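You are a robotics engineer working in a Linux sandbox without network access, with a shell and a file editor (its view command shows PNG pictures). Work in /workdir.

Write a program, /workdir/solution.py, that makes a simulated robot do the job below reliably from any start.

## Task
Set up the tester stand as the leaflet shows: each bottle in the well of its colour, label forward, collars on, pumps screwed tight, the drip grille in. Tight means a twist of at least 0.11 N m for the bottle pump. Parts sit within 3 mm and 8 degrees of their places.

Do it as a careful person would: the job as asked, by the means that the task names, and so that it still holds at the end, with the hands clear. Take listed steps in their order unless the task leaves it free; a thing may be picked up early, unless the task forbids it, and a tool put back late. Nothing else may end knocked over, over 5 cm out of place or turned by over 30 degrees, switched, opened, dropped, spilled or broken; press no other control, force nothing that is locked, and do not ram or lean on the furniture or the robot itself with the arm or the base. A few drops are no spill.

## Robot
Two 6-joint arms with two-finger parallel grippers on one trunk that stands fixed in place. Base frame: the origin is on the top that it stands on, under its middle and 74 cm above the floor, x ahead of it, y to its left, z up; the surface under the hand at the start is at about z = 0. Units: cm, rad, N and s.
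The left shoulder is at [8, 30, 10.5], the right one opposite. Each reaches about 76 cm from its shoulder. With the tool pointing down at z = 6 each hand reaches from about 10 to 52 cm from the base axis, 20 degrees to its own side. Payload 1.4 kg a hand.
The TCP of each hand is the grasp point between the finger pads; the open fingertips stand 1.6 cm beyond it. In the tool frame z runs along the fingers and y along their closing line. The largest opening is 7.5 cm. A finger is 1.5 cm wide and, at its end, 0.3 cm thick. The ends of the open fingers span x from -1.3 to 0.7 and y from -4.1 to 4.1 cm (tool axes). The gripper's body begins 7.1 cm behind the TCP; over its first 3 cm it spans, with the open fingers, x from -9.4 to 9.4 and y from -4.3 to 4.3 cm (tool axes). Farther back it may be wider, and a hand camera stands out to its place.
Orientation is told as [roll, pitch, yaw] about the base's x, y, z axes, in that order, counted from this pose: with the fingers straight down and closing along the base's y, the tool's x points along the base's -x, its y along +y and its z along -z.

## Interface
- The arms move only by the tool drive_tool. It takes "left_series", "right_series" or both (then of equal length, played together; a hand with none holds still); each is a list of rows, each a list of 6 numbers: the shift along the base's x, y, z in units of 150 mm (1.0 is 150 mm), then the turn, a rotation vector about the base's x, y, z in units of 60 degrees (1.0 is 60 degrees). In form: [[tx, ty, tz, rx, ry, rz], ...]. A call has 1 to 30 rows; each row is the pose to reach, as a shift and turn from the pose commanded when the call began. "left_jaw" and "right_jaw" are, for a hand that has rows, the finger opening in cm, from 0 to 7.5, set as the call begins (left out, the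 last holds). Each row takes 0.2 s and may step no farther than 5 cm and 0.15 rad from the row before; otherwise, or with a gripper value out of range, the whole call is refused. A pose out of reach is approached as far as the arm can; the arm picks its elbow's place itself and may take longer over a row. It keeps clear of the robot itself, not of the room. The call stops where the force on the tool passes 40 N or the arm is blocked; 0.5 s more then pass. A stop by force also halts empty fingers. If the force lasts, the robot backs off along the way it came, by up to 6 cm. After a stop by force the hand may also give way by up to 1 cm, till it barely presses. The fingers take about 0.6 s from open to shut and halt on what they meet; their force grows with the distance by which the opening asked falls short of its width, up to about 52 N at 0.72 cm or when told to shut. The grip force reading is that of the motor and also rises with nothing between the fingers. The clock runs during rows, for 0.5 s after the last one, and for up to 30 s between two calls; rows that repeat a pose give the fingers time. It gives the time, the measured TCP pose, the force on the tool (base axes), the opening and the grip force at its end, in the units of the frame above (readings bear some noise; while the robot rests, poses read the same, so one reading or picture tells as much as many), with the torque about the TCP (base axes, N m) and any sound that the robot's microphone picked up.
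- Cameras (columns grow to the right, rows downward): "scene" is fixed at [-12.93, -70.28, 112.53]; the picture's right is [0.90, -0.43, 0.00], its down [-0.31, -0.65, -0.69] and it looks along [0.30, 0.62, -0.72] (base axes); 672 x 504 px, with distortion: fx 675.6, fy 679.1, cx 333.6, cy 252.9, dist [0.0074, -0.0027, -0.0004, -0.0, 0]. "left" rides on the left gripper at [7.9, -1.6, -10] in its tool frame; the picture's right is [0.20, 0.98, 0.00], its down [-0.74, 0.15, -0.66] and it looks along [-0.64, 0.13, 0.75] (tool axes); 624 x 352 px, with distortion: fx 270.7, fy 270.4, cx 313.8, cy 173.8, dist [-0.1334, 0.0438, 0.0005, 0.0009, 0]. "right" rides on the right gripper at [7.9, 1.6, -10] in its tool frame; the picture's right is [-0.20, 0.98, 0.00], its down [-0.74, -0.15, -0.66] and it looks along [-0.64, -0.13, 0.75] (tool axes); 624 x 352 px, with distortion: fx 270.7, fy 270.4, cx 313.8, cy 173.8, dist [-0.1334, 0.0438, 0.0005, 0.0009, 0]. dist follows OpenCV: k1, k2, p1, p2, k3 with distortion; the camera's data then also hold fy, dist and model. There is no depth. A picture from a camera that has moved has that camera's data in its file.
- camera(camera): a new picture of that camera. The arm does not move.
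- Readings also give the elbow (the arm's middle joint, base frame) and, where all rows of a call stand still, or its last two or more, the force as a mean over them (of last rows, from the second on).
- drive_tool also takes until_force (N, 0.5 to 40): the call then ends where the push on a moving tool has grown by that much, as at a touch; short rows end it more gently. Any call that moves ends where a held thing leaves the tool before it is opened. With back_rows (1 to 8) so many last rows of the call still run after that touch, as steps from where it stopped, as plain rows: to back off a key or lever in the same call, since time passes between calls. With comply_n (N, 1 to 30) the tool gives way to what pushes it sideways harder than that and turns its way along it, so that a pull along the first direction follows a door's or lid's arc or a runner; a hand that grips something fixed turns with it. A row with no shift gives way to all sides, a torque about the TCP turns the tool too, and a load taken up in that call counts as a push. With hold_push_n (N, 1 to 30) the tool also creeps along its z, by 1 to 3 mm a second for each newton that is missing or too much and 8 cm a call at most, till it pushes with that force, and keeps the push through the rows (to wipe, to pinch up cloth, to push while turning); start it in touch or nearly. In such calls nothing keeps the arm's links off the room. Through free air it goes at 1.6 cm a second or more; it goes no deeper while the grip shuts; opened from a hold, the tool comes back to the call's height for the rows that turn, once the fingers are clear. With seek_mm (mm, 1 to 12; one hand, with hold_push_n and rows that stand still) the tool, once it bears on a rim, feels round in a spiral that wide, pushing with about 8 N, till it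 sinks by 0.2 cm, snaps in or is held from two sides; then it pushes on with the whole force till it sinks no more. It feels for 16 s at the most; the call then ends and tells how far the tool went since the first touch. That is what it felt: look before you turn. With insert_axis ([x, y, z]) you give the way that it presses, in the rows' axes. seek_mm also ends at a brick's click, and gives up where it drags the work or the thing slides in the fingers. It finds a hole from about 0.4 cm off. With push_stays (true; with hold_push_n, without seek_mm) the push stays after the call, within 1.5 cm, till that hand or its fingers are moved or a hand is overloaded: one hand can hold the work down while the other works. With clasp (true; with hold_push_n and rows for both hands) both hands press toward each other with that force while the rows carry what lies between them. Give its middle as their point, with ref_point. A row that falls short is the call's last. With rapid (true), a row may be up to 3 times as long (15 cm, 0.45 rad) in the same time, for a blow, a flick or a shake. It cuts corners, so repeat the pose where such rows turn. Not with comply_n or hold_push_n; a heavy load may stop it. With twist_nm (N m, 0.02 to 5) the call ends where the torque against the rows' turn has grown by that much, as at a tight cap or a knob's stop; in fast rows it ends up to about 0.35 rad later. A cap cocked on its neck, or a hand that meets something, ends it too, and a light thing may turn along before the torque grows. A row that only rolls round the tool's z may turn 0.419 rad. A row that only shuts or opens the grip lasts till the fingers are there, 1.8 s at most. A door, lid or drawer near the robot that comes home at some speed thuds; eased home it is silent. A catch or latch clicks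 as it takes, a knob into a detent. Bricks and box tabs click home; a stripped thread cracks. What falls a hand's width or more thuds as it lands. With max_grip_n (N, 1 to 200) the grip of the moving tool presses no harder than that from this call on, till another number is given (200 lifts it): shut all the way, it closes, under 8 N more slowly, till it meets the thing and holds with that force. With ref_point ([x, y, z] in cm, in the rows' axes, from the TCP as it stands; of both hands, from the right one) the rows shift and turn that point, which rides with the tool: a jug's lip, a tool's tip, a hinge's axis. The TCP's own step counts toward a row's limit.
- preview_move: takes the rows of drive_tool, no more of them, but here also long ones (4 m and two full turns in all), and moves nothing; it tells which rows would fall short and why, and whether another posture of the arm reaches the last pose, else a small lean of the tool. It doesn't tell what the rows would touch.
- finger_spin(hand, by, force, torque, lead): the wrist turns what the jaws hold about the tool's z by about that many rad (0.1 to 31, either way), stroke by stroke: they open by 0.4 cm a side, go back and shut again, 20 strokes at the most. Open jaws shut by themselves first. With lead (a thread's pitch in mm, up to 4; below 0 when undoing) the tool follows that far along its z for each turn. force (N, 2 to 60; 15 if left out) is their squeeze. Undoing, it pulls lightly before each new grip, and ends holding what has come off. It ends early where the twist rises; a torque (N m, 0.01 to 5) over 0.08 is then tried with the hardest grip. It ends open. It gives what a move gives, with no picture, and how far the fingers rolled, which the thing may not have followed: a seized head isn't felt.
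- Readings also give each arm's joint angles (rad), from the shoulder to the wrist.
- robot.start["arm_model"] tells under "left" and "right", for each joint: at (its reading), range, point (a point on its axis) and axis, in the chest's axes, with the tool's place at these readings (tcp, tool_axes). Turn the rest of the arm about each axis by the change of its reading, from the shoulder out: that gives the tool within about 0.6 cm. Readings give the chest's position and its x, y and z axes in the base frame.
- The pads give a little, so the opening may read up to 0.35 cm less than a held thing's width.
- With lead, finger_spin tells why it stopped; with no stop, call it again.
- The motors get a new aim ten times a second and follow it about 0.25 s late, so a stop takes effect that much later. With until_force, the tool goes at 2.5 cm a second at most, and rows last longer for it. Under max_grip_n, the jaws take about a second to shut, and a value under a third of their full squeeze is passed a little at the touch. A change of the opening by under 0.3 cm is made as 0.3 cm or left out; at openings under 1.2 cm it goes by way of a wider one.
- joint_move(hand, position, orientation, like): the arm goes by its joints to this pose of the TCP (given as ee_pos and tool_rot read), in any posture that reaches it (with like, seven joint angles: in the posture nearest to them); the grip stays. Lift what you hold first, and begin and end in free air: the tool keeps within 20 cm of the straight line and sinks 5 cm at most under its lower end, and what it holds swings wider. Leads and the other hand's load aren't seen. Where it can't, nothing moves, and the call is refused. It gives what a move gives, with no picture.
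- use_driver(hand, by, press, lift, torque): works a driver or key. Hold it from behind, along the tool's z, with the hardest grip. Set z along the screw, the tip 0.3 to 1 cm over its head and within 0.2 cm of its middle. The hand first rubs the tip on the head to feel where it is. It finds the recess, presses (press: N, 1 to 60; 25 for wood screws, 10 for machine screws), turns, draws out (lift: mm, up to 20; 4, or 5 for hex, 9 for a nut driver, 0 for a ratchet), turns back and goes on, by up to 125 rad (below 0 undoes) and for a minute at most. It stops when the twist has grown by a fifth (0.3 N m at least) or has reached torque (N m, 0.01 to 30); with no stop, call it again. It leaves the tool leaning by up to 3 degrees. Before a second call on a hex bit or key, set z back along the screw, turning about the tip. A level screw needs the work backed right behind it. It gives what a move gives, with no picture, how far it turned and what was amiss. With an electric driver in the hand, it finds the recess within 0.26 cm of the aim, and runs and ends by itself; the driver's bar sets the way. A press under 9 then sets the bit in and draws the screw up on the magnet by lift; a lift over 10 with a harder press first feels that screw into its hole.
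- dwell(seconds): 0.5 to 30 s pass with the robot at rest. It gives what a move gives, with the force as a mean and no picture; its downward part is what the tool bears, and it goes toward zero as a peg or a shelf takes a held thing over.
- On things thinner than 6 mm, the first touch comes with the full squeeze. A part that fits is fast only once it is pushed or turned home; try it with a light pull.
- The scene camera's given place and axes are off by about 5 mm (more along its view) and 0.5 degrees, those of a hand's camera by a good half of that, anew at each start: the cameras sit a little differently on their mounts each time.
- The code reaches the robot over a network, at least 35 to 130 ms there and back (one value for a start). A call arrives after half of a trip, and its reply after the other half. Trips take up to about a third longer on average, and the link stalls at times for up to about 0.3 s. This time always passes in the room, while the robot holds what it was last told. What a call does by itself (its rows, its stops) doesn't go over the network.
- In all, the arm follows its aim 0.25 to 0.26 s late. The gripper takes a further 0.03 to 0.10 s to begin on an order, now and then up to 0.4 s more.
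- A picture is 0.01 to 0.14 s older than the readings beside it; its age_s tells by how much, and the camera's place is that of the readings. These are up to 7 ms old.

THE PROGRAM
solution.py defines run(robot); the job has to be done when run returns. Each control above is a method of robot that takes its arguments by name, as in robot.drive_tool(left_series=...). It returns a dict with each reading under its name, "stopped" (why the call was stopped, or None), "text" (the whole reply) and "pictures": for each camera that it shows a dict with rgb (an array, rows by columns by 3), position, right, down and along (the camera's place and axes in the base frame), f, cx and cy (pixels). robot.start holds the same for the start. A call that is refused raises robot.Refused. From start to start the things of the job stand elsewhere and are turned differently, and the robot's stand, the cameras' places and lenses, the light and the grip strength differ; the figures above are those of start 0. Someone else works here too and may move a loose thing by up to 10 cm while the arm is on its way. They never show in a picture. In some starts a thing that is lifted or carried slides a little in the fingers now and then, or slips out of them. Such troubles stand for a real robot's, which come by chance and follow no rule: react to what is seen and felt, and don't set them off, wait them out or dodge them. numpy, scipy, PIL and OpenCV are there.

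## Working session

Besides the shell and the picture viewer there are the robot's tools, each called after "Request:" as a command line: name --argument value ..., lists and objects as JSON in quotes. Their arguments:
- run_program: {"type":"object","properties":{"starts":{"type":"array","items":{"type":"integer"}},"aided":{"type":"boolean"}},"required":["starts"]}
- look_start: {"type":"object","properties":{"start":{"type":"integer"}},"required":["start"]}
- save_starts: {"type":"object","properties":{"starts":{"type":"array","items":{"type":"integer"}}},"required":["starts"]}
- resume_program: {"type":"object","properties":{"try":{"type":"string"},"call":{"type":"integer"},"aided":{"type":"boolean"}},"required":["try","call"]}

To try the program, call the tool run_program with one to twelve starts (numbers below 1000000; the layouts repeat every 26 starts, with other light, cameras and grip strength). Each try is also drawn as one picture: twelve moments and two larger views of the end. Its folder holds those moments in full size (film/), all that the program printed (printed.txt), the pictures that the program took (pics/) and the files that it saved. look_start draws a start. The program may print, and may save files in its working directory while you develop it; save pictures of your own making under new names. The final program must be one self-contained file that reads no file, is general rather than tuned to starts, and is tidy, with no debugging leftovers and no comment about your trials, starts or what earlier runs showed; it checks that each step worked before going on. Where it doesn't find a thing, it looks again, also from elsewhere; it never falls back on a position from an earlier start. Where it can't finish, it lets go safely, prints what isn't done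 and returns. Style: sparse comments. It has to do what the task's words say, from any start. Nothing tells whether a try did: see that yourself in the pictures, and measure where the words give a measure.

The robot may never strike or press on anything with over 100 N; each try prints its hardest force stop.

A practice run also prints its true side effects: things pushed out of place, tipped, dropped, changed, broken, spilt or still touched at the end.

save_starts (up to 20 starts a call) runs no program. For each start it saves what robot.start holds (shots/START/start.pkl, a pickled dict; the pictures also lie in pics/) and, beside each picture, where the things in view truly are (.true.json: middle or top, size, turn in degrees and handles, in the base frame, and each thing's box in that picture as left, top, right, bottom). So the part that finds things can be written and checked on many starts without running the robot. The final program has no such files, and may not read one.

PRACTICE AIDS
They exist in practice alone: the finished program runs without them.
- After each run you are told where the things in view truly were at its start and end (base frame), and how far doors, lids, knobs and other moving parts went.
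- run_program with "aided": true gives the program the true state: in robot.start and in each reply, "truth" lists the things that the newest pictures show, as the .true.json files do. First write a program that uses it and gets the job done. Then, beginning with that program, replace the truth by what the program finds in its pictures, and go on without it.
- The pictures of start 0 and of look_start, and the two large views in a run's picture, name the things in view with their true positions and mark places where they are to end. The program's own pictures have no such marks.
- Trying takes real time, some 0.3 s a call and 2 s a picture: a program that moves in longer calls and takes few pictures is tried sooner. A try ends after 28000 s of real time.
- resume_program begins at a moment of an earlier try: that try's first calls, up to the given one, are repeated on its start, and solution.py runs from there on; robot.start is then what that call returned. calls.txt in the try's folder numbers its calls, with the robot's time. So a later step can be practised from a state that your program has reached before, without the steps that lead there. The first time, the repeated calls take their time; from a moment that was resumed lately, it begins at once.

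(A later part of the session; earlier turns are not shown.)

```bash
cd /workdir/dev; cat p1.py
```

```text
# ---------------------------------------------------------------- pictures

# hue and its spread in degrees, least saturation, least brightness
PAINTS = {"purple": (44, 17, 0.13, 0.05), "pink": (10, 16, 0.13, 0.4), "orange": (-61, 12, 0.42, 0.3),
          "yellow": (-82, 9, 0.36, 0.35), "green": (-128, 18, 0.26, 0.2), "blue": (150, 18, 0.22, 0.2)}
COLOURS = ("blue", "orange", "green", "pink")


def ramp(x, width):
    return np.clip(0.5 + x / width, 0, 1)


def sample(image, uv, outside=0.0):
    uv = np.asarray(uv, np.float32)
    flat_uv = uv.reshape(-1, 2)
    count = len(flat_uv)
    padded = np.zeros((count // 1024 + 1, 1024, 2), np.float32)
    padded.reshape(-1, 2)[:count] = flat_uv
    out = cv2.remap(image, padded, None, cv2.INTER_LINEAR, borderValue=(outside,) * 3)
    return out.reshape((-1,) + image.shape[2:])[:count].reshape(uv.shape[:-1] + image.shape[2:])


class Picture:
    """A camera picture, balanced so that the table is a grey of brightness 1."""

    def __init__(self, data, camera="scene", cast=None):
        self.raw, self.camera = np.asarray(data["rgb"]), camera
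        u, _, v = np.linalg.svd(np.array([data["right"], data["down"], data["along"]], float).T)
        self.given = pose(data["position"], u @ v)
        self.pose, self.q, self.width, self.tool = self.given, np.zeros(6), 0.0, None
        self.focal = np.array([data["f"], data.get("fy", data["f"])], float)
        self.centre = np.array([data["cx"], data["cy"]], float) - 0.5
        self.dist = np.array(data.get("dist", np.zeros(5)), float)
        self.hidden = np.zeros(self.raw.shape[:2], np.float32)
        self.cast, self.masks = cast, {}

    def lens(self, local):
        depth = np.maximum(local[..., 2], 0.5)
        x, y = np.clip(local[..., 0] / depth, -3, 3), np.clip(local[..., 1] / depth, -3, 3)
        k1, k2, p1, p2, k3 = self.dist
        r = x * x + y * y
        g = 1 + r * (k1 + r * (k2 + r * k3))
        uv = np.stack([x * g + 2 * p1 * x * y + p2 * (r + 2 * x * x),
                       y * g + p1 * (r + 2 * y * y) + 2 * p2 * x * y], -1) * self.focal + self.centre
        return np.where(local[..., 2:] > 0.5, uv, -1e3)

    def project(self, points):
        return self.lens((np.asarray(points, float) - self.pose[:3, 3]) @ self.pose[:3, :3])

    def rays(self, uv):
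        (fx, fy), (cx, cy) = self.focal, self.centre
        xy = cv2.undistortPoints(np.asarray(uv, float).reshape(-1, 1, 2),
                                 np.array([[fx, 0, cx], [0, fy, cy], [0, 0, 1]]), self.dist)[:, 0]
        return unit(np.c_[xy, np.ones(len(xy))] @ self.pose[:3, :3].T)

    def on_level(self, uv, z):
        rays = self.rays(uv)
        return self.pose[:3, 3] + rays * ((z - self.pose[2, 3]) / np.minimum(rays[:, 2], -1e-3))[:, None]

    def scale(self, points):
        """Pixels to a centimetre there."""
        way = points - self.pose[:3, 3]
        return self.focal[0] / norm(way) / np.maximum(unit(way) @ self.pose[:3, 2], 0.6) ** 0.8

    def shows(self, uv):
        return sample(self.hidden, uv, 1.0) < 0.01

    def hide(self, points, margin, mask=None):
        local, mask = carry(inv(self.pose), points), self.hidden if mask is None else mask
        local = local[local[:, 2] > np.maximum(0.6, 0.45 * norm(local[:, :2]))]
        if len(local) >= 3:
            hull = cv2.convexHull(self.lens(local).round().astype(np.int32))
            cv2.fillConvexPoly(mask, hull, 1.0)
            cv2.polylines(mask, [hull], True, 1.0, 2 * margin + 1)

    def hide_balls(self, balls, margin):
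        for ball in balls:
            across = axes_from(ball[:3] - self.pose[:3, 3], EX + 0.3 * EY)
            if angle_between(across[:, 2], self.pose[:3, 2]) < 1.2:
                self.hide(ball[:3] + circle(1.08 * ball[3], 0, 8) @ across.T, margin)

    @cached_property
    def white(self):
        soft = cv2.blur(self.raw, (5, 5)).astype(np.float32)
        uv = self.project(grid(np.arange(8, 56, 1.0), np.arange(-50, 50, 1.0), [0]))
        for pixels in (sample(soft, uv[self.shows(uv)]), soft[::4, ::4].reshape(-1, 3)):
            cast = np.array([1.02, 1.0, 0.94]) if self.cast is None else self.cast
            level = pixels / cast + 1
            grey = pixels[(level.max(1) < 1.17 * level.min(1)) & (pixels[:, 1] > 75)]
            if len(grey) > 100:
                return np.median(grey, 0) if self.cast is None else np.median(grey[:, 1]) * cast
        return 135 * cast

    @cached_property
    def rgb(self):
        return cv2.GaussianBlur((self.raw / self.white).astype(np.float32), (0, 0), 0.6)

    @cached_property
    def light(self):
        return self.rgb.mean(2)

    def tint(self, haze):
        """Hue and saturation; more haze leaves dark pixels less of their colour."""
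        log = np.log(cv2.GaussianBlur(self.rgb, (0, 0), 0.5) + haze)
        a, b = log[..., 0] - log[..., 1], log[..., 2] - log[..., 1]
        return np.arctan2(b, a) / DEG, np.hypot(a, b)

    @cached_property
    def chroma(self):
        return self.tint(0.046)

    def mask(self, paint):
        """How surely each pixel has this paint, from 0 to 1."""
        if paint not in self.masks:
            self.masks[paint] = self.classify(paint).astype(np.float32)
        return self.masks[paint]

    def classify(self, paint):
        hue, saturation = self.tint(0.012) if paint.startswith("any") else self.chroma
        if paint.split()[-1] in PAINTS:
            middle, spread, least, dimmest = PAINTS[paint.split()[-1]]
            off = np.abs((hue - middle + 180) % 360 - 180)
            pure = ramp(spread - off, 8) * ramp(saturation - least, 0.6 * least)
            if paint.startswith("any"):
                faint = ramp(saturation - 0.45 * least - 0.008 / (self.light + 0.01), 0.4 * least)
                return 0.5 * pure + 0.5 * ramp(spread + 6 - off, 12) * faint
            return pure * ramp(self.rgb.max(2) - dimmest, 0.5 * dimmest)
        if paint == "tag":
            return np.max([self.mask(c) for c in COLOURS], 0) * ramp(self.light - 0.5, 0.2)
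        if paint == "black":
            return ramp(0.5 - self.light, 0.3) * ramp(0.22 - saturation, 0.14)
        if paint == "ink":
            return np.maximum(-1.5 * np.log(self.light + 0.05) - 0.25, 0) * ramp(0.25 - saturation, 0.14)
        if paint == "dark":
            return ramp(0.6 - self.light, 0.7)
        if paint in ("shade", "shine"):
            return np.log(self.light + 0.05) * (1.5 if paint == "shine" else -1.1)
        if paint in ("white", "pale"):
            size = 9 if self.camera == "scene" else 21
            floor = cv2.morphologyEx(self.light, cv2.MORPH_OPEN, np.ones((size, size)))
            plain = ramp(0.16 - saturation, 0.1)
            if paint == "pale":
                return ramp(self.light / (floor + 0.01) - 1.1, 0.16) * ramp(self.light - 0.55, 0.3) * plain
            return ramp(self.light - floor - 0.13, 0.2) * ramp(self.light - 0.9, 0.3) * plain
        if paint == "grey":
            return ramp(0.8 - self.light, 0.3) * ramp(self.light - 0.35, 0.15) * ramp(0.17 - saturation, 0.1)
        if paint == "table":
            return ramp(0.3 - np.abs(self.light - 1.02), 0.1) * ramp(0.11 - saturation, 0.04)
        raise KeyError(paint)


# ---------------------------------------------------------------- fitting shapes to pictures

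class Covers:
    """Solids that hide what lies behind them."""

    def __init__(self, solids):
        self.back = inv(np.array([s.frame for s in solids]).reshape(-1, 4, 4))
        self.half = np.array([s.half - 0.1 * s.radius * (EX + EY) + 0.15 for s in solids]).reshape(-1, 1, 3)

    def block(self, eye, points):
        start = carry(self.back, [eye])
        way = carry(self.back, points - 0.45 * unit(points - eye)) - start + 1e-9
        a, b = (-self.half - start) / way, (self.half - start) / way
        enter, leave = np.minimum(a, b).max(2), np.maximum(a, b).min(2)
        return ((enter < leave) & (enter < 1) & (leave > 0)).any(0)


class Edges:
    """Points on a shape's edges as one camera sees them, with the paint on their inner side."""

    def __init__(self, picture, view):
        self.picture, self.view = picture, view
        self.eye = inv(view)[:3, 3]
        self.parts = []

    def pixels(self, points):
        return self.picture.lens(np.asarray(points, float) @ self.view[:3, :3].T + self.view[:3, 3])

    def hull(self, cloud):
        cloud = np.asarray(cloud, float)
        local = carry(self.view, cloud)
        xy = local[:, :2] / np.maximum(local[:, 2:], 0.5)
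        return cloud[cv2.convexHull((300 * xy).astype(np.float32), returnPoints=False)[:, 0]]

    def within(self, corners, uv, margin=0.0):
        ends = self.pixels(corners)
        along = unit(np.roll(ends, -1, 0) - ends)
        offset = uv[:, None] - ends
        depth = along[:, 0] * offset[..., 1] - along[:, 1] * offset[..., 0]
        return (depth >= -margin).all(1)

    def outline(self, cloud, paint, spacing=0.4, behind=(), inside=(), hole=False, keep=None, weight=1.0):
        """The outline of a convex piece, where the pieces in behind don't cover it."""
        corners = self.hull(cloud)
        sides = np.roll(corners, -1, 0) - corners
        ends = np.cumsum(norm(sides))
        at = np.arange(0.5 * spacing, ends[-1], spacing)
        k = np.searchsorted(ends, at)
        along = unit(sides[k])
        points = corners[k] + sides[k] - along * (ends[k] - at)[:, None]
        uv = self.pixels(points)
        tangent = unit(self.pixels(points + 0.05 * along) - uv)
        normals = np.c_[tangent[:, 1], -tangent[:, 0]] * (-1 if hole else 1)
        good = np.ones(len(points), bool) if keep is None else keep(points)
        for other in behind:
            good &= ~self.within(self.hull(other), uv, 1.0)
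        for other in inside:
            good &= self.within(self.hull(other), uv)
        self.parts.append((paint, points[good], normals[good], weight))

    def line(self, start, end, inner, paint, spacing=0.4, weight=1.0):
        """A straight edge; inner is any point on its painted side."""
        start, end = np.asarray(start, float), np.asarray(end, float)
        count = max(1, round(norm(end - start) / spacing))
        points = start + (end - start) * ((np.arange(count) + 0.5) / count)[:, None]
        uv = self.pixels(points)
        tangent = unit(self.pixels(points + 0.05 * unit(end - start)) - uv)
        normals = np.c_[tangent[:, 1], -tangent[:, 0]]
        side = np.sign(np.sum(normals * (uv - self.pixels(points + 0.05 * unit(inner - points))), 1))
        self.parts.append((paint, points, normals * side[:, None], weight))

    def rectangles(self, centres, x, y, paint):
        """Level rectangles with half sizes x and y."""
        marks = np.r_[grid([-x, x], [-0.6 * y, 0, 0.6 * y], [0]), grid([0], [-y, y], [0])]
        outward = np.tile(np.r_[np.repeat([-EX, EX], 3, 0), [-EY, EY]], (len(centres), 1))
        points = (centres[:, None] + marks).reshape(-1, 3)
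        uv = self.pixels(points)
        tangent = unit(self.pixels(points + 0.05 * np.cross(outward, EZ)) - uv)
        normals = np.c_[tangent[:, 1], -tangent[:, 0]]
        normals *= np.sign(np.sum(normals * (self.pixels(points + 0.05 * outward) - uv), 1))[:, None]
        for ends in (False, True):
            pick = (outward[:, 1] != 0) == ends
            self.parts.append((paint, points[pick], normals[pick], 2.0 if ends else 0.5))

    def include(self, draw, place, weight, visible):
        """The edges of another shape that stands at that place, as far as visible(eye, points) lets them through."""
        other = Edges(self.picture, self.view @ place)
        draw(other)
        for paint, points, normals, own in other.parts:
            good = visible(self.eye, carry(place, points))
            self.parts.append((paint, carry(place, points)[good], normals[good], own * weight))

    def search(self, reach, covers=None):
        """Looks across each edge for where it is in the picture: points, normals, pixels, weights."""
        t = np.arange(-reach - 2, reach + 2.01, 0.5)
        found, self.expected, self.total = [], 0.0, 0.0
        for paint, points, normals, weight in self.parts:
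            self.total += weight * len(points)
            uv = self.pixels(points)
            good = self.picture.shows(uv + 2 * normals) & self.picture.shows(uv - 2 * normals)
            if covers and good.any():
                good &= ~covers.block(self.picture.pose[:3, 3], carry(self.picture.pose @ self.view, points))
            if not good.any():
                continue
            points, normals, uv = points[good], normals[good], uv[good]
            self.expected += weight * len(points)
            line = uv[:, None] + normals[:, None] * t[:, None]
            rgb, member = sample(self.picture.rgb, line), sample(self.picture.mask(paint), line)
            clear = self.picture.shows(line)
            slope = norm(rgb[:, 2:] - rgb[:, :-2])
            change = np.clip(member[:, :-8] - member[:, 8:], 0, 1) * (clear[:, :-8] & clear[:, 8:])
            peak = (slope[:, 3:-3] >= slope[:, 2:-4]) & (slope[:, 3:-3] >= slope[:, 4:-2])
            score = peak * change * np.sqrt(slope[:, 3:-3]) * np.exp(-0.5 * (t[4:-4] / reach) ** 2)
            k, row = score.argmax(1), np.arange(len(uv))
            before, top, after = slope[row, k + 2], slope[row, k + 3], slope[row, k + 4]
            fine = 0.25 * (after - before) / np.maximum(2 * top - before - after, 1e-6)
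            sure = np.clip(2.5 * change[row, k] - 0.25, 0, 1) * np.clip(top / 0.05, 0, 1) * peak[row, k]
            found.append((points, normals, uv + normals * (t[k + 4] + np.clip(fine, -0.5, 0.5))[:, None],
                          sure * weight))
        return [np.concatenate(column) for column in zip(*found)]


def displaced(t, d):
    """The pose shifted, and turned about its own origin, in the base's axes."""
    return pose(t[:3, 3] + d[:3], rot(d[3:]) @ t[:3, :3])


def displacement(a, b):
    turn = rotvec(b[..., :3, :3] @ np.swapaxes(a[..., :3, :3], -1, -2))
    return np.concatenate([b[..., :3, 3] - a[..., :3, 3], turn], -1)


class Fit:
    """A shape's pose, drawn to its edges in the pictures and held back by a prior."""

    def __init__(self, draw, start, pictures, spread, reaches, prior=None, covers=None):
        spread = np.asarray(spread, float)
        stiffness = np.linalg.inv(np.diag(spread ** 2) if spread.ndim == 1 else spread)
        prior = start if prior is None else prior
        self.pose = start
        for reach in reaches:
            matches, self.expected, total = [], 0.0, 0.0
            for picture in pictures:
                edges = Edges(picture, inv(picture.pose) @ self.pose)
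                draw(edges)
                found = edges.search(reach, covers)
                self.expected, total = self.expected + edges.expected, total + edges.total
                if found:
                    matches.append((picture, *found))
            for _ in range(3):
                self.information, pull, self.support = np.zeros((6, 6)), np.zeros(6), 0.0
                for picture, points, normals, targets, weights in matches:
                    lever = points @ self.pose[:3, :3].T
                    uv = picture.project(lever + self.pose[:3, 3] + 0.01 * np.eye(4)[:, None, 1:])
                    miss = np.sum((uv[0] - targets) * normals, 1)
                    slope = np.sum((uv[1:] - uv[0]) * normals, 2).T / 0.01
                    rows = np.c_[slope, np.cross(lever, slope)]
                    grain = np.maximum(0.9, 0.065 * picture.scale(lever + self.pose[:3, 3]))
                    scale = np.maximum(0.9 * grain, reach / 3)
                    trust = weights / (1 + (miss / scale) ** 2) / scale ** 2
                    self.information += rows.T @ (rows * trust[:, None])
                    pull += rows.T @ (trust * miss)
                    self.support += np.sum(weights * np.exp(-0.5 * (miss / grain) ** 2))
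                off = displacement(prior, self.pose)
                self.pose = displaced(self.pose, -np.linalg.solve(self.information + stiffness, pull + stiffness @ off))
        self.quality, self.share = self.support / max(self.expected, 1.0), self.expected / max(total, 1.0)
        self.covariance = np.linalg.inv(self.information + stiffness)
        self.strain = math.sqrt(off @ stiffness @ off)
```

```bash
cd /workdir/dev; cat p9.py; cat /tmp/h.py; cat /tmp/g.py
```

```text
# ---------------------------------------------------------------- taking things and putting them in place

# where an opening is tried for, in units of its play: along the camera's view, and across it
BESIDE = ((0, 0), (0, 0), (-1, 0), (1, 0), (-2, 0), (2, 0), (0, 1), (0, -1))


def levelled(place, axes):
    """The place, turned about the vertical so that it matches those axes best."""
    match = axes[:2, :2] @ place[:2, :2].T
    return turned(place, math.atan2(match[1, 0] - match[0, 1], np.trace(match)) * EZ, place[:3, 3])


class Hands(Planner):
    def back_off(self, arm, distance):
        """Draws the hand back along its fingers, or as nearly so as the arm can."""
        inward = unit((arm.base - arm.tool[:3, 3]) * (1, 1, 0))
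        ways = unit(-arm.tool[:3, 2] + np.array([0 * EZ, 0.5 * EZ, 0.4 * inward, -0.4 * inward, 2 * EZ]))
        tools = shifted(arm.tool, distance * np.r_[ways, 0.6 * ways])
        margins = arm.solve(inv(arm.error) @ tools)[1]
        arm.line(tools[np.minimum(margins, 0.01).argmax()], exact=False)

    def edge_away(self, arm):
        """Takes an arm that is hemmed in a little way toward more room."""
        room, count = self.room(arm), 200
        shifts = self.random.normal(0, 1.1, (count, 3)) + self.random.uniform(0, 3, (count, 2)) @ [EZ, -arm.tool[:3, 2]]
        leans = pose(axes=rot(self.random.normal(0, 0.07, (count, 3))))
        q, margin = arm.solve(inv(arm.error) @ shifted(arm.tool @ leans, shifts))
        gaps = np.array([room.clearance(arm.q + share * (q - arm.q), arm.balls(), 0.5) for share in np.linspace(0, 1, 6)])
        unfit = (margin < 0) | (travel(arm.q, q) > 6)
        worth = gaps[-1] + 5 * (gaps.min(0) - gaps[0]) + 3 * np.minimum(margin, 0.2) - 99 * unfit
        if worth.max() > gaps[0, 0]:
            arm.glide([q[worth.argmax()]], 0.3)

    def watch(self, arm, picture):
        """Makes sure that the load lies in the hand as it did; one that has slid badly is to be put down and retaken."""
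        grip = arm.grip
        if self.see_load(arm, picture) and isinstance(arm.load, Bottle) and self.read_label(arm.load, picture):
            arm.grip, arm.seized = arm.grip @ flat(0, 0, PI), arm.seized @ flat(0, 0, PI)
            raise Trouble(f"the {arm.load} has its label on the other side")
        slid = step_between(grip, arm.grip)
        if norm(slid[:3]) > 0.8 or norm(slid[3:5]) > 0.15 or abs(slid[5]) > 0.3:
            arm.setbacks += 2 * (norm(slid[3:5]) > 0.2 if isinstance(arm.load, Pump) else norm(slid[:3]) > 1.5)
            raise Trouble(f"the {arm.load} has slid in the fingers")

    def has_risen(self, bottle, picture, rise):
        """Whether a seated bottle and its collar are rather seen that much above their seats."""
        parts = [part for part in self.seated((Bottle, Collar)) if norm((part.pose - bottle.pose)[:2, 3]) < 2]
        spread = 0.25, 0.25, 0.15, 0.03, 0.03, 0.02
        still, risen = (sum(Fit(part.draw, shifted(part.pose, up * EZ), [picture], spread, (6, 4, 2),
                                covers=self.covers(*parts)).support for part in parts) for up in (0, rise))
        return risen > 1.2 * still + 5

    def withdraw(self, arm, shift):
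        """Tells whether the load came away by that shift; a pump that has caught in its thread is lowered again."""
        for bottle in self.seated(Bottle):
            if isinstance(arm.load, Pump) and norm((arm.tool @ arm.grip)[:3, 3] - point(bottle.pose, Pump.REST * EZ)) < 1.2:
                start = arm.tool
                with contextlib.suppress(Trouble):
                    arm.line(shifted(start, 1.3 * EZ), 4)
                rise = (arm.tool - start)[2, 3]
                if rise < 0.6 or self.has_risen(bottle, self.look(arm.hand), rise):
                    with contextlib.suppress(Trouble):
                        arm.line(shifted(arm.tool, -(rise + 0.2) * EZ), 3, free=False)
                    return False
                shift = np.maximum(shift[2] - rise, 0) * EZ
        arm.line(shifted(arm.tool, shift), 6)
        return True

    def approach(self, move):
        """Brings the open fingers round the thing, looking at it twice on the way."""
        arm, thing = move.arm, move.thing
        self.go(arm, arm.solve(stations(thing, thing.pose @ move.grip, LIFT)[1])[0], move.opening)
        for back in (1.8, 0):
            planned = thing.pose
            if thing not in self.notice(self.look(arm.hand)) and not (thing.sure and (thing.failures > 1 or not back)):
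                raise Trouble(f"the {thing} is not seen where it was")
            room, tool = self.room(arm, thing), thing.pose @ move.grip
            room.ground = self.level(thing) - 0.2
            q = arm.solve(inv(arm.error) @ tool[None])[0]
            if thing.pose[:3, 0] @ planned[:3, 0] < 0.9 and not isinstance(thing, Collar):
                raise Trouble(f"the {thing} lies otherwise than it seemed")
            if (arm.solve(tool)[1] < 0.01
                    or room.clearance(q, gripper_balls(arm.hand, move.opening), 1)[0] < -0.05 - thing.daring):
                raise Trouble(f"the {thing} can't be taken as planned")
            arm.line(tool @ pose((0, 0, -back)), 6 if back else 3.5)
        arm.settle(tool, 0.25, weights=(1, 1, 1.5))
        if norm(point(arm.tool, PADS) - point(tool, PADS)) > 0.7:
            thing.tried += 2 * [(arm, tool)]
            self.back_off(arm, thing.BACK)
            raise Trouble(f"the {arm.hand} hand doesn't get to the {thing}")

    def release(self, arm, opening):
        back = arm.load.BACK
        arm.let_go(opening)
        self.back_off(arm, back)

    def pick(self, move):
        arm, thing = move.arm, move.thing
        thing.tried.append((arm, thing.pose @ move.grip))
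        self.approach(move)
        grip = inv(arm.tool) @ thing.pose
        arm.jaws(0, thing.SQUEEZE)
        arm.load, arm.grip, arm.span, arm.sharp, arm.setbacks = thing, squeezed(thing, grip), arm.width, 0.8, 0
        arm.seized = arm.grip
        if not max(move.width - 0.45, 0.12) < arm.span < move.width + 0.45:
            self.release(arm, move.opening)
            self.doubt(thing)
            raise Trouble(f"the fingers closed to {arm.span:.1f} cm on the {thing}")
        if self.withdraw(arm, self.way_out(thing)):
            self.watch(arm, self.look(arm.hand))
        else:
            thing.seated = True
            self.release(arm, move.opening)

    def rake(self, thing):
        """Draws a thing that no grip reaches nearer, under the tips of the shut fingers."""
        arm = min(self.arms.values(), key=lambda arm: norm(thing.centre - arm.base))
        thing.raked += 1
        (tool, shift), top = self.rake_for(thing, arm), thing.top
        self.go(arm, arm.solve(shifted(tool, 0.25 * shift + LIFT))[0], 0)
        self.notice(self.look(arm.hand))
        if not thing.sure or norm(thing.top - top) > 1.5:
            raise Trouble(f"the {thing} is not seen where it was")
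        tool = shifted(tool, thing.top - top)
        arm.line(shifted(tool, EZ), 5, exact=False)
        shares = np.r_[np.zeros(6), np.linspace(0, 1, 22)]
        depths = np.r_[np.linspace(-0.6, 1.3, 6), np.linspace(1.5, 2.1, 3), np.full(19, 2.1)]
        self.doubt(thing)
        arm.follow(arm.solve(inv(arm.error) @ shifted(tool, np.outer(shares, shift) - np.outer(depths, EZ)))[0], free=False)
        thing.pose = shifted(thing.pose, shift)
        arm.line(shifted(arm.tool, LIFT), exact=False)

    def height(self, arm, seat):
        return (arm.tool @ arm.grip - seat)[2, 3]

    def hover(self, arm, target, bottle, height, within):
        """Holds the load that high over its target, as the hand's camera sees both; gives the target in the base frame."""
        thing = arm.load
        on_neck = isinstance(thing, Pump) and height < 4
        lowest = (circle(1.2, 0, 4) if bottle and height < 4
                  else thing.skin[thing.skin[:, 2] < thing.skin[:, 2].min() + 0.01])
        for k in range(4):
            picture = self.look(arm.hand, bottle)
            if not on_neck:
                self.watch(arm, picture)
            seat = levelled(self.stand.pose @ target, arm.tool @ arm.grip) if bottle else self.stand.pose @ target
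            tool, marks = shifted(seat, height * EZ) @ inv(arm.grip), carry(arm.grip, np.r_[lowest, [4 * EZ]])
            if arm.miss(tool, marks) < within * (1 + 0.25 * k):
                break
            arm.settle(tool, 0.7 * within, marks)
        if arm.miss(tool, marks) > 1.0:
            arm.setbacks += 1
            raise Trouble(f"the {thing} is held up over its seat")
        return seat

    def sink(self, arm, seat, height):
        """Lowers the load step by step, with a light push where it sticks; tells whether it got there."""
        start = self.height(arm, seat)
        for level in np.linspace(start, height, 2 + int(max(start - height, 0) / 1.5))[1:]:
            for push in (0, 0.6):
                arm.line(shifted(seat, (level - push) * EZ) @ inv(arm.grip), 3, free=False)
                behind = self.height(arm, seat) - max(level, 0)
                if not 0.35 < behind < 0.95:
                    break
            if behind > 0.42:
                return False
        return True

    def pass_gate(self, arm, target, bottle, gate):
        """Takes the load through one opening; where it is held up, lifts it and tries beside."""
        along = unit(-arm.tool[:3, 0] * (1, 1, 0) + arm.tool[:3, 2] * (1, 1, 0)) @ self.stand.pose[:3, :3]
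        seat = levelled(self.stand.pose @ target, arm.tool @ arm.grip) if bottle else self.stand.pose @ target
        for ahead, across in BESIDE:
            q = arm.solve(shifted(seat, 0.3 * EZ)[None] @ inv(arm.grip))[0]
            if self.room(arm, alone=True).clearance(q, gripper_balls(arm.hand, arm.width), 0.75)[0] < -0.4:
                arm.setbacks += 1
                raise Trouble(f"the hand has no room to put the {arm.load} in as it is held")
            arm.line(shifted(seat, (gate.entry + 0.5) * EZ) @ inv(arm.grip), 4)
            offset = gate.play * (ahead * along + across * np.cross(EZ, along))
            seat = self.hover(arm, shifted(target, offset), bottle, gate.entry + 0.4, 0.5 * gate.play)
            if (self.sink(arm, seat, gate.inside)
                    or not self.withdraw(arm, (gate.entry + 0.5 - self.height(arm, seat)) * EZ)):
                return seat
        arm.setbacks += 2
        raise Trouble(f"the {arm.load} doesn't go in")

    def insert(self, arm, target, bottle):
        """Takes the load to its seat, or else straight out again."""
        thing, seat = arm.load, self.stand.pose @ target
        try:
            for gate in thing.GATES:
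                seat = self.pass_gate(arm, target, bottle, gate)
            if gate.inside > thing.RELEASE + 0.2:
                self.sink(arm, seat, thing.RELEASE)
        except Trouble:
            if self.withdraw(arm, max(thing.hover - self.height(arm, seat), 0) * EZ):
                raise
        return levelled(self.stand.pose @ target, arm.tool @ arm.grip) if bottle else self.stand.pose @ target

    def set_down(self, arm):
        """Lowers a load for which there is no place, as far as it goes, and lets it go."""
        thing, place = arm.load, arm.tool @ arm.grip
        with contextlib.suppress(Trouble):
            self.sink(arm, shifted(place, -carry(place, thing.skin)[:, 2].min() * EZ), 0)
        thing.pose = arm.tool @ arm.grip
        self.doubt(thing)
        self.release(arm, 7.5)

    def put(self, move, bottle):
        """Brings the load to the move's target, a seat or a spot on the table, and lets it go there."""
        arm, thing = move.arm, move.thing
        above = shifted(self.stand.pose @ move.target, thing.hover * EZ if move.final else LIFT)
        tilt = max(thing.tilt, angle_between(above[:3, 2], EZ), 0.2) + 0.3
        upright = (arm.grip[:3, 2], tilt) if isinstance(thing, Bottle) else None
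        self.go(arm, arm.solve(above @ inv(arm.grip))[0], upright=upright)
        picture = self.look(arm.hand, bottle)
        self.watch(arm, picture)
        if move.final:
            place = self.insert(arm, move.target, bottle)
        else:
            self.notice(picture)
            place = self.stand.pose @ move.target
            if self.gaps(thing, place[None], self.standing())[0] < 0.5:
                raise Trouble(f"the spot for the {thing} is taken")
            self.sink(arm, place, -0.7)
            arm.line(shifted(arm.tool, 0.1 * EZ), 3, free=False)
        thing.pose, thing.spread, thing.tried = place, np.diag(np.square(thing.SPREAD)) / 8, []
        self.release(arm, move.opening)
        return self.look(arm.hand, bottle)
from v import *
D=[s for s in pickle.load(open('/tmp/held.pkl','rb')) if s['kind']==sys.argv[1]]; cache={}
def feat(p):
    g=np.abs(np.gradient(cv2.GaussianBlur(np.log(p.light+.05),(0,0),1.0,sigmaY=1.0),axis=0)); g=g/(g+.02)
    return g-cv2.blur(g,(1,11))
def region(p,t,T,others):
    m=np.zeros_like(p.hidden); h=p.hidden.copy()
    for so in t.solids(T): p.hide(corners(so),0,m)
    for o in others:
        if isinstance(o,Bottle) and norm(o.pose[:3,3]-T[:3,3])>2:
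            for so in o.solids():
                if norm((so.frame-p.pose)[:2,3])<norm((T-p.pose)[:2,3]): p.hide(corners(so),8,h)
    return (cv2.erode(m,np.ones((1,9)))>0)&(h<.5)
out=[]
for s in D:
    if s['run'] not in cache: cache={s['run']:runlog(s['run'])}
    d,L=cache[s['run']]; by={l['n']:l for l in L['pics']}; t=globals()[s['kind']](np.eye(4),s['colour']); ref=None
    for e in s['pics']:
        p=getpic(d,by[e['n']]); f=feat(p); m=region(p,t,e['tool']@(ref[2] if ref else e)['after'],things(by[e['n']]))
        if ref is None:
            ref=(f,m,e); continue
        sc=np.array([np.sum((ref[0]*ref[1])*np.roll(f*m,-k,0)) for k in range(-25,26)])/np.sqrt(np.sum((ref[0]*ref[1]*m)**2)*np.sum((f*m*ref[1])**2)+1e-9)
        far=np.r_[sc[:22],sc[29:]].max(); near=sc[24:27].max()
        g0=ref[2]['after']; est=step_between(g0,e['after']); tr=e['truth']
        T0=e['tool']@g0; c0=point(T0,{'Bottle':5.7,'Pump':-1.4,'Collar':.5}[s['kind']]*EZ)
        out.append((s['run'],e['n'],s['colour'],near,far,sc.argmax()-25,norm(est[:3]),norm(est[3:])/DEG,abs(tr['tilt']-angle_between(T0[:3,2],EZ)/DEG) if tr else -1,norm(c0-tr['centre']) if tr else -1,ref[2]['n']))
pickle.dump(out,open('/tmp/hs_%s.pkl'%sys.argv[1],'wb'))
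O=out; st=lambda o:o[3]>1.6*o[4] and o[3]>.12
print(len(O),'still by image',sum(map(st,O)),'near pct',np.percentile([o[3] for o in O if st(o)],[1,10,50,90]).round(2),'far',np.percentile([o[4] for o in O if st(o)],[10,50,90,99]).round(2))
last=None
for o in O:
    if (o[7]>5 or o[6]>.5 or o[8]>4.5 or not st(o)):
        key=(o[0],o[10],st(o),o[5]//3)
        if key!=last: print('%s %d %s near %.2f far %.2f s %d | est %.1f %.0f | true tilt %.0f d %.1f %s'%(o[0][:3]+o[0][9:],o[1],(o[2] or ' ')[0],*o[3:10],'STILL'*int(st(o))))
        last=key
from v import *
import sys
D=[]
for run in sorted(glob.glob('/workdir/runs/04[12]_*/log.pkl')+glob.glob('/workdir/runs/038_*/log.pkl')+glob.glob('/workdir/runs/037_*/log.pkl')):
    d,L=runlog(run.split('/')[-2]); seq=None
    for l in L['pics']:
        if l['cam'] in l['grip'] and l['truth'] and 'things' in l:
            est=l['tool']@l['grip'][l['cam']]
            TH=things(l); t=min(TH,key=lambda t:norm(t.pose[:3,3]-est[:3,3]))
            if not isinstance(t,(Bottle,Pump,Collar)): continue
            nm={Bottle:str(t.colour)+' tester',Pump:'pump',Collar:'collar'}[type(t)]
            T=[x for x in l['truth'] if nm in x['name']]
            c=point(t.pose,{Bottle:5.7,Pump:-1.4,Collar:.5}[type(t)]*EZ)
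            x=min(T,key=lambda x:norm(np.array(x['centre'])-c)) if T else None
            if seq is None: seq=dict(run=run.split('/')[-2],kind=type(t).__name__,colour=t.colour,pics=[]); D.append(seq)
            seq['pics'].append(dict(n=l['n'],before=l['grip'][l['cam']],after=inv(l['tool'])@t.pose,tool=l['tool'],truth=x,stand=l['stand']))
        elif l['cam']!='scene': seq=None
pickle.dump(D,open('/tmp/held.pkl','wb')); print(len(D),sum(len(s['pics']) for s in D if s['kind']=='Bottle'))
```

```bash
cd /workdir/dev; PYTHONPATH=.:$PYTHONPATH timeout 550 python /tmp/h.py Bottle | head -70
```

```text
573 still by image 501 near pct [0.13 0.21 0.49 0.68] far [0.06 0.08 0.12 0.15]
0372012 341 p near 0.40 far 0.10 s 0 | est 0.5 2 | true tilt 1 d 0.5 STILL
0372014 162 o near 0.29 far 0.14 s 0 | est 1.0 9 | true tilt 3 d 0.5 STILL
0372014 165 o near 0.08 far 0.21 s -10 | est 0.8 7 | true tilt 1 d 0.3 
0372014 220 p near 0.31 far 0.12 s 0 | est 1.3 4 | true tilt 3 d 1.3 STILL
0372015 143 o near 0.11 far 0.08 s 2 | est 0.1 1 | true tilt 2 d 0.7 
0372015 160 o near -0.02 far 0.12 s 3 | est 0.1 1 | true tilt 1 d 0.7 
0382001 81 b near 0.23 far 0.05 s 0 | est 0.7 8 | true tilt 7 d 0.5 STILL
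0382001 101 p near 0.22 far 0.07 s 0 | est 0.4 5 | true tilt 6 d 0.6 STILL
0382012 144 p near 0.49 far 0.07 s 0 | est 0.8 5 | true tilt 2 d 0.5 STILL
0382012 167 p near 0.01 far 0.15 s -10 | est 0.5 2 | true tilt 1 d 0.4 
0382012 169 p near 0.01 far 0.17 s -9 | est 0.5 2 | true tilt 2 d 0.5 
0382012 172 p near 0.01 far 0.16 s -10 | est 0.5 2 | true tilt 2 d 0.5 
0382012 209 o near 0.23 far 0.05 s 0 | est 5.0 43 | true tilt 0 d 0.7 STILL
0382012 211 o near 0.08 far 0.10 s -19 | est 1.2 0 | true tilt 2 d 2.5 
0382012 229 g near 0.10 far 0.06 s 0 | est 0.0 0 | true tilt 1 d 0.4 
0382027 250 o near 0.22 far 0.10 s 0 | est 0.6 6 | true tilt 1 d 0.4 STILL
0382027 261 o near -0.06 far 0.15 s 5 | est 0.4 5 | true tilt 2 d 0.4 
0382027 265 o near -0.08 far 0.15 s 6 | est 0.4 5 | true tilt 1 d 0.4 
0382027 290 o near 0.08 far 0.14 s 13 | est 0.6 4 | true tilt 5 d 0.5 
03825 84 b near 0.33 far 0.08 s 0 | est 5.1 34 | true tilt 6 d 2.2 STILL
0410 163 p near 0.38 far 0.11 s 0 | est 0.4 8 | true tilt 0 d 0.2 STILL
04112 146 o near 0.10 far 0.17 s -13 | est 0.6 5 | true tilt 0 d 0.5 
04113 164 g near 0.12 far 0.10 s 0 | est 0.0 1 | true tilt 0 d 0.4 
04125 93 b near 0.23 far 0.11 s 0 | est 0.3 6 | true tilt 4 d 0.5 STILL
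04151 108 p near 0.29 far 0.19 s 0 | est 4.0 23 | true tilt 15 d 1.7 
04177 106 b near 0.20 far 0.04 s 0 | est 0.0 0 | true tilt 37 d 4.5 STILL
04177 174 b near 0.40 far 0.09 s 0 | est 0.3 2 | true tilt 19 d 0.7 STILL
04177 278 b near 0.10 far 0.08 s 0 | est 0.1 1 | true tilt 1 d 0.7 
04225 107 p near 0.11 far 0.11 s -12 | est 4.0 23 | true tilt 15 d 1.7 
04225 109 p near 0.14 far 0.07 s 0 | est 4.0 23 | true tilt 16 d 1.6 STILL
0423002 134 o near 0.27 far 0.07 s 0 | est 0.5 7 | true tilt 0 d 0.5 STILL
0423002 174 o near 0.12 far 0.06 s 2 | est 0.4 7 | true tilt 2 d 0.4 
0423002 271 o near 0.39 far 0.10 s 0 | est 0.7 7 | true tilt 1 d 0.3 STILL
0423002 279 o near -0.10 far 0.20 s 5 | est 0.4 6 | true tilt 2 d 0.3 
0423002 288 o near 0.06 far 0.10 s 12 | est 0.4 4 | true tilt 4 d 0.4 
0423002 291 o near 0.08 far 0.11 s 9 | est 0.5 3 | true tilt 2 d 0.3 
0423002 293 o near 0.06 far 0.09 s 12 | est 0.4 3 | true tilt 2 d 0.5 
0423002 298 o near 0.07 far 0.09 s 9 | est 0.4 3 | true tilt 2 d 0.4 
0423004 209 g near 0.02 far 0.07 s -25 | est 1.1 6 | true tilt 5 d 1.0 
0423005 97 b near -0.03 far 0.08 s 5 | est 0.3 2 | true tilt 1 d 0.5 
0423005 99 b near -0.01 far 0.07 s -3 | est 0.3 2 | true tilt 1 d 0.6 
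0423005 120 p near 0.10 far 0.24 s -12 | est 0.3 4 | true tilt 3 d 0.4 
0423005 167 g near 0.06 far 0.24 s -15 | est 0.5 3 | true tilt 2 d 0.5 
0423007 114 o near 0.13 far 0.13 s 2 | est 0.1 1 | true tilt 5 d 0.8 
0423007 139 o near 0.02 far 0.18 s 3 | est 0.2 1 | true tilt 5 d 0.8 
0423007 164 p near 0.22 far 0.12 s 0 | est 0.6 5 | true tilt 5 d 0.5 STILL
0423007 263 b near -0.08 far 0.16 s 6 | est 0.6 6 | true tilt 7 d 0.5 
0423008 188 o near 0.29 far 0.18 s 0 | est 0.1 1 | true tilt 3 d 0.5 
```

```bash
cd /workdir/dev; cat dv.py e7.py; cat v.py; sed -n 1,140p p2.py
```

```text
import pickle as _pk, time as _time, traceback as _tb
np.set_printoptions(precision=3,suppress=True,linewidth=170)
LOG=[]; RIG=[]
def rel(T,G):
    d=step_between(G,T); return '(%.2f %.2f %.2f|%.1f %.1f %.1f)'%(*d[:3],*(d[3:]/DEG))
def snap(r): return [(type(t).__name__,t.colour,t.pose.copy(),t.sure,t.seated,float(t.merit)) for t in [r.stand]+r.fixtures+r.things if t]
class Proxy:
    def __init__(s,robot): s._r=robot; s.start=robot.start; s.Refused=robot.Refused; s.n=0; s.t=0; s.calls=[]; s.truth=None
    def __getattr__(s,k):
        f=getattr(s._r,k)
        def g(**kw):
            if LOG and 'things' not in LOG[-1] and RIG: LOG[-1]['things']=snap(RIG[0])
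            o=f(**kw); s.n+=1; s.t=o.get('time',s.t); s.truth=o.get('truth',getattr(s,'truth',None))
            s.calls.append((s.n,k,{a:b for a,b in kw.items() if 'series' not in a},{a:b for a,b in o.items() if a not in('pictures','truth','arm_model')},{h:a.aim.copy() for h,a in RIG[0].arms.items()} if RIG else None))
            return o
        return g
_look=Rig.look
def _lk(self,camera,*a):
    if not RIG: RIG.append(self)
    n=len(self.calibration.sightings); p=_look(self,camera,*a)
    LOG.append(dict(n=self.robot.n,cam=camera,pose=p.pose.copy(),tool=p.tool,q=p.q,width=p.width,hidden=np.packbits(p.hidden>.5),stand=len(self.calibration.sightings)>n,x=self.calibration.x.copy(),truth=self.robot.truth,grip={h:a.grip.copy() for h,a in self.arms.items() if a.load}))
    return p
Rig.look=_lk
def say(*a): print('#%d'%RIG[0].robot.n if RIG else '#',*a)
def dump():
    if LOG and RIG: LOG[-1].setdefault('things',snap(RIG[0]))
    _pk.dump(dict(pics=LOG,calls=RIG[0].robot.calls if RIG else []),open('log.pkl','wb'))
def save_state(r,name):
    def plain(o): return {k:v for k,v in o.__dict__.items() if k not in('calibration','robot','skin','load','reply','tried')}
    _pk.dump(dict(n=r.robot.n,cal=plain(r.calibration),arms={h:plain(a) for h,a in r.arms.items()},things=[(type(t).__name__,plain(t)) for t in [r.stand]+r.fixtures+r.things],
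      blanks={h:{k:v for k,v in b.__dict__.items() if k in('hidden','pose','focal','centre','dist')} for h,b in r.blanks.items()},cells=r.cells,scanned=r.scanned,bare=r.bare),open(name,'wb'))
def load_state(r,path):
    d=_pk.load(open(path,'rb')); r.calibration.__dict__.update(d['cal']); r.robot.n=d['n']; r.cells,r.scanned=d['cells'],d['scanned']; RIG.append(r); r.bare=d.get("bare",0.)
    for h,a in r.arms.items(): a.__dict__.update(d['arms'][h])
    for h,b in d['blanks'].items(): r.blanks[h]=Picture.__new__(Picture); r.blanks[h].__dict__.update(b)
    L=[]
    for k,v in d['things']: t=globals()[k](v['pose']); t.__dict__.update(v); L.append(t)
    r.stand,r.fixtures,r.things=L[0],L[1:4],L[4:]
def extra(a): return [l for l in a.reply['text'].split('\n') if not l.startswith(('left','right','time','chest'))]
def wrapm(cls,name,pre=None,post=None):
    f=getattr(cls,name)
    def g(self,*a,**k):
        c=pre(self,*a,**k) if pre else None
        o=f(self,*a,**k)
        if post: post(self,o,c,*a,**k)
        return o
    setattr(cls,name,g)
def desc(m): return '%s %s cost %.1f lean %.0f open %.1f %s'%(m.thing,m.arm.hand,m.cost,math.asin(np.clip(-m.grip[2,0],-1,1))/DEG,m.opening,'FINAL' if m.final else 'spot %s'%m.target[:2,3].round())
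wrapm(Hands,'pick',lambda s,m:say('PICK',desc(m),m.thing.pose[:3,3].round(),'t %.0f'%s.robot.t),lambda s,o,c,m:say('  held w %.2f q %.2f'%(m.arm.width,m.arm.sharp),rel(inv(m.arm.grip),m.grip)))
wrapm(Hands,'put',lambda s,m,b:say('PUT',desc(m),'t %.0f'%s.robot.t))
wrapm(Rig,'see_load',lambda s,a,p:a.grip,lambda s,o,g,a,p:(not o or norm(step_between(g,a.grip)*(1,1,1,9,9,9))>.45) and say('  load',o,'q %.2f'%a.sharp,rel(a.grip,g)))
wrapm(Hands,'hover',None,lambda s,o,c,a,t,b,h,w:say('  hover',rel(a.tool@a.grip,shifted(o,h*EZ)),'S' if LOG[-1]['stand'] else '','err',rel(a.tool,forward(a.base,a.q))))
wrapm(Hands,'sink',None,lambda s,o,c,a,seat,h:say('  sink %.1f'%h,o,rel(a.tool@a.grip,seat),a.reply[a.hand+'_contact_force']))
wrapm(Job,'in_seat',None,lambda s,o,c,t,p:say('  SEAT',t,o[0],rel(o[1],t.pose)))
wrapm(Job,'work',lambda s:(say('work',s.robot.t,[(k.__name__,c) for k,c in s.missing()]),s.__dict__.get('saved') or save_state(s,'s0.pkl'),setattr(s,'saved',1)))
wrapm(Lookout,'doubt',lambda s,t:say('  doubt',t,t.pose[:3,3].round()))
wrapm(Job,'recover',lambda s,e:say('TROUBLE',str(e)[:110],'' if isinstance(e,Trouble) else 'CRASH '+_tb.format_exc()[-700:]))
def steps(r,n,until=lambda:False):
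    bad=0
    for _ in range(n):
        if until() or not r.undone() or bad>5: break
        try: r.step()
        except Trouble as e: r.recover(e); bad+=1
def tp(r,p):
    T=[t for t in (r.robot.truth or []) if 'pump' in t['name']]
    if not T: return ''
    t=min(T,key=lambda t:norm(np.array(t['centre'])-p.centre)); return 'TRUE %s yaw %s tilt %s'%(t['centre'],t['yaw'],t['tilt'])
wrapm(Fitter,'turn_pump',None,lambda s,o,c,a,p,b,t,k:say('  turn',a.hand[0],'%.0f'%(t/DEG),k.twist,o,'wound %.0f'%(p.wound/DEG),'seen %.0f'%(wrap(yaw_of(p.pose)+PI/2)/DEG),tp(s,p)))
wrapm(Hands,'rake',lambda s,t:say('RAKE',t,t.centre.round(1),'t %.0f'%s.robot.t))
wrapm(Lookout,'refit',None,lambda s,o,c,t,p,*a:t.seated and say('  LAST',t,o and 'q %.2f share %.2f'%(o.quality,o.share)))
wrapm(Rig,'clear_fingers',lambda s,a,g,j:s.robot.n,lambda s,o,c,a,g,j:s.robot.n>c and say('  cleared',a.hand,j))
import sys as _sys, io as _io
_run=run
def run(robot):
    out=_sys.stdout; _sys.stdout=buf=_io.StringIO(); t0=_time.time(); c0=_time.process_time(); p=Proxy(robot)
    try: _run(p)
    except Exception: print('CRASH',_tb.format_exc()[-900:])
    _sys.stdout=out; s=buf.getvalue(); open('out.txt','w').write(s)
    print(s.strip().split('\n')[-1][:200],'troubles',s.count('TROUBLE'),'crash',s.count('CRASH'),'t %d wall %d cpu %d'%(p.t,_time.time()-t0,_time.process_time()-c0))
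    dump()
from lib import *
import sys
def runlog(run):
    d=glob.glob('/workdir/runs/%s'%run)[0]; L=pickle.load(open(d+'/log.pkl','rb')); cams=[c[0] for c in L['calls'] if c[1]=='camera']
    for l in L['pics']: l['k']=cams.index(l['n']); l['total']=len(cams)
    return d,L
def getpic(d,l):
    F=sorted((f for f in glob.glob(d+'/pics/*_*.png')),key=lambda f:int(f.split('/')[-1].split('_')[0])); f=F[len(F)-l['total']+l['k']:]
    p=Picture(loadpic(f[0][:-4]),l['cam']); p.pose=l['pose']; p.tool=l['tool']; p.q=l['q']; p.width=l['width']; p.hidden=np.unpackbits(l['hidden']).reshape(p.hidden.shape).astype(np.float32); return p
def things(l):
    L=[]
    for k,c,T,sure,seated,m in l['things']:
        t=globals()[k](T,c); t.sure,t.seated,t.merit=sure,seated,m; L.append(t)
    return L
def show(d,l,k=1.0):
    p=getpic(d,l); im=(255*np.clip(p.rgb*.62,0,1)**.8).astype(np.uint8); im[p.hidden>.5,2]=np.minimum(im[p.hidden>.5,2],230)+25; im=cv2.resize(im,None,fx=k,fy=k,interpolation=cv2.INTER_CUBIC)
    for t in things(l):
        if hasattr(t,'draw') and (p.project(t.centre)>-300).all():
            try: overlay(p,t.draw,t.pose,im,k,(-.5+.5/k,)*2,(255,0,0) if t.sure else (0,255,255))
            except Exception as e: pass
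    if p.camera!='scene': im=im[::-1,::-1].copy()
    cv2.putText(im,'%d %s'%(l['n'],'S' if l['stand'] else ''),(3,14),0,.5,(255,255,0)); return im
if __name__=='__main__':
    d,L=runlog(sys.argv[1]); k=float(sys.argv[2]); N=[int(x) for x in sys.argv[3:]]
    save(tile([show(d,min(L['pics'],key=lambda l:abs(l['n']-n)),k) for n in N],max(1,int(2.6/k))))


# ---------------------------------------------------------------- the things

Solid = namedtuple("Solid", "frame half radius")


def block(x, y, low, high, radius=0.0, at=np.eye(4)):
    """An upright box with half sizes x and y, its upright edges rounded."""
    return Solid(at @ pose((0, 0, (low + high) / 2)), np.array([x, y, (high - low) / 2]), radius)


def drum(radius, low, high, at=np.eye(4)):
    return block(radius, radius, low, high, radius, at)


def rim(x, y, radius, z, count=24):
    a = (np.arange(count) + 0.5) * 2 * PI / count
    way = np.c_[np.cos(a), np.sin(a)]
    return np.c_[np.sign(way) * (x - radius, y - radius) + radius * way, z + 0 * a]


def octagon(x, y, z, chamfer=0.46):
    return np.r_[grid([-x, x], [chamfer - y, y - chamfer], [z]), grid([chamfer - x, x - chamfer], [-y, y], [z])]


def corners(solid):
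    (x, y, z), count = solid.half, 12 if solid.radius else 4
    return carry(solid.frame, np.r_[rim(x, y, solid.radius, -z, count), rim(x, y, solid.radius, z, count)])


# the heights over the seat at which a part meets an opening and at which it is surely in, and the play that it has there
Gate = namedtuple("Gate", "entry inside play")
Grips = namedtuple("Grips", "tool width opening cost")
# a stretch of a thing, along a frame's z, that the fingers can close on from any side
Shaft = namedtuple("Shaft", "frame length width opening")
PADS = np.array([0.05, 0, 0.72])


def leaning(turns, leans):
    """Tool axes that point down, lean toward the side away from the camera and are turned about the vertical."""
    return rot(np.outer(turns, EZ)) @ TOOL_DOWN @ rot(np.outer(leans, -EY))


def pinching(axes, x, tip):
    """Tool poses with the fingertips' pads over (x, 0) and their lowest corner at the height tip."""
    position = -axes @ (0.05, 0, 1.1) + np.outer(x, EX)
    position[:, 2] = tip - (axes[:, 2] @ np.transpose([(-0.45, 0, 1.55), (0.6, 0, 1.6), (-1.3, 0, 0.3)])).min(1)
    return pose(position, axes)


def round_shaft(shaft, along, turn, lean, skew):
    """Tool poses with the pads round the shaft, their closing line that much askew."""
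    axes = leaning(turn, 0 * lean) @ rot(np.outer(skew, EX)) @ rot(np.outer(lean, -EY))
    return shaft.frame @ pose(np.outer(along, EZ) - axes @ (PADS + 0.25 * EZ), axes)


def with_openings(tool, width, cost):
    width = width + np.zeros(len(tool))
    return Grips(np.r_[tool, tool], np.r_[width, width], np.r_[width + 2.4, width + 1.1], np.r_[cost, cost + 1.5])


def joined(*grips):
    return Grips(*map(np.concatenate, zip(*grips)))


class Thing:
    """A part goes to its seat through GATES and is let go at the height RELEASE over it; the open hand stands BACK from it.

    It counts as seated if more than FAINT of its outline is then seen, at most ASTRAY beside its seat and PROUD above it.
    """

    SOLIDS, GATES, SHAFTS, MARGIN, RELEASE, BACK, SQUEEZE = (), (), (), 0.0, -0.3, 4.5, 45
    SPREAD, FINEST, FAINT, ASTRAY, PROUD = (2.0, 2.0, 0.2, 0.012, 0.012, 0.4), 99, 0.3, 0.5, 0.45

    def __init__(self, place, colour=None):
        self.pose, self.colour = place, colour
        self.spread, self.merit, self.views = np.diag(np.square(self.SPREAD)), 0.0, []
        self.sure, self.seated, self.label = False, False, 0.0
        self.failures, self.stuck, self.raked, self.hindered, self.tried = 0, 0, 0, False, []

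    def __str__(self):
        return " ".join(filter(None, (self.colour, type(self).__name__.lower())))

    def solids(self, place=None):
        return [s._replace(frame=(self.pose if place is None else place) @ s.frame) for s in self.SOLIDS]

    def variants(self, place):
        """Other poses that look much the same."""
        return []

    def odds(self, place):
        """How natural it is for the thing to rest like that."""
        return 1.0

    def rests(self):
        """The poses in which it may be put down on the origin."""
        return np.eye(4)[None]

    def laid_down(self):
        """Its pose when it is put down on the origin just as it is tilted."""
        return pose(-(self.skin @ self.pose[2, :3]).min() * EZ, self.pose[:3, :3])

    def seat_costs(self, tools):
        """How unfit each grip is for putting the thing in its seat."""
        return np.zeros(len(tools))

    @property
    def centre(self):
        return point(self.pose, self.SOLIDS[0].frame[:3, 3])

    @property
    def hover(self):
        return self.GATES[0].entry + 1.2

    @property
    def daring(self):
        """How much of the margin round the hand is given up for a thing that no grip was found for."""
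        return 0.2 * min(self.stuck, 4)

    @property
    def ready(self):
        """Whether it may go to its seat without being put down and looked at first."""
        return True

    @property
    def top(self):
        """The point on its upper side, over its centre."""
        return np.r_[self.centre[:2], corners(self.solids()[0])[:, 2].max()]

    @property
    def remote(self):
        """Whether it lies so low and far that it is better drawn nearer than taken with a makeshift grip."""
        return self.top[2] < 5 and self.raked < 5 and min(norm((self.centre - base)[:2]) for base in BASES.values()) > 59

    @property
    def tilt(self):
        return angle_between(self.pose[:3, 2], EZ)

    @cached_property
```

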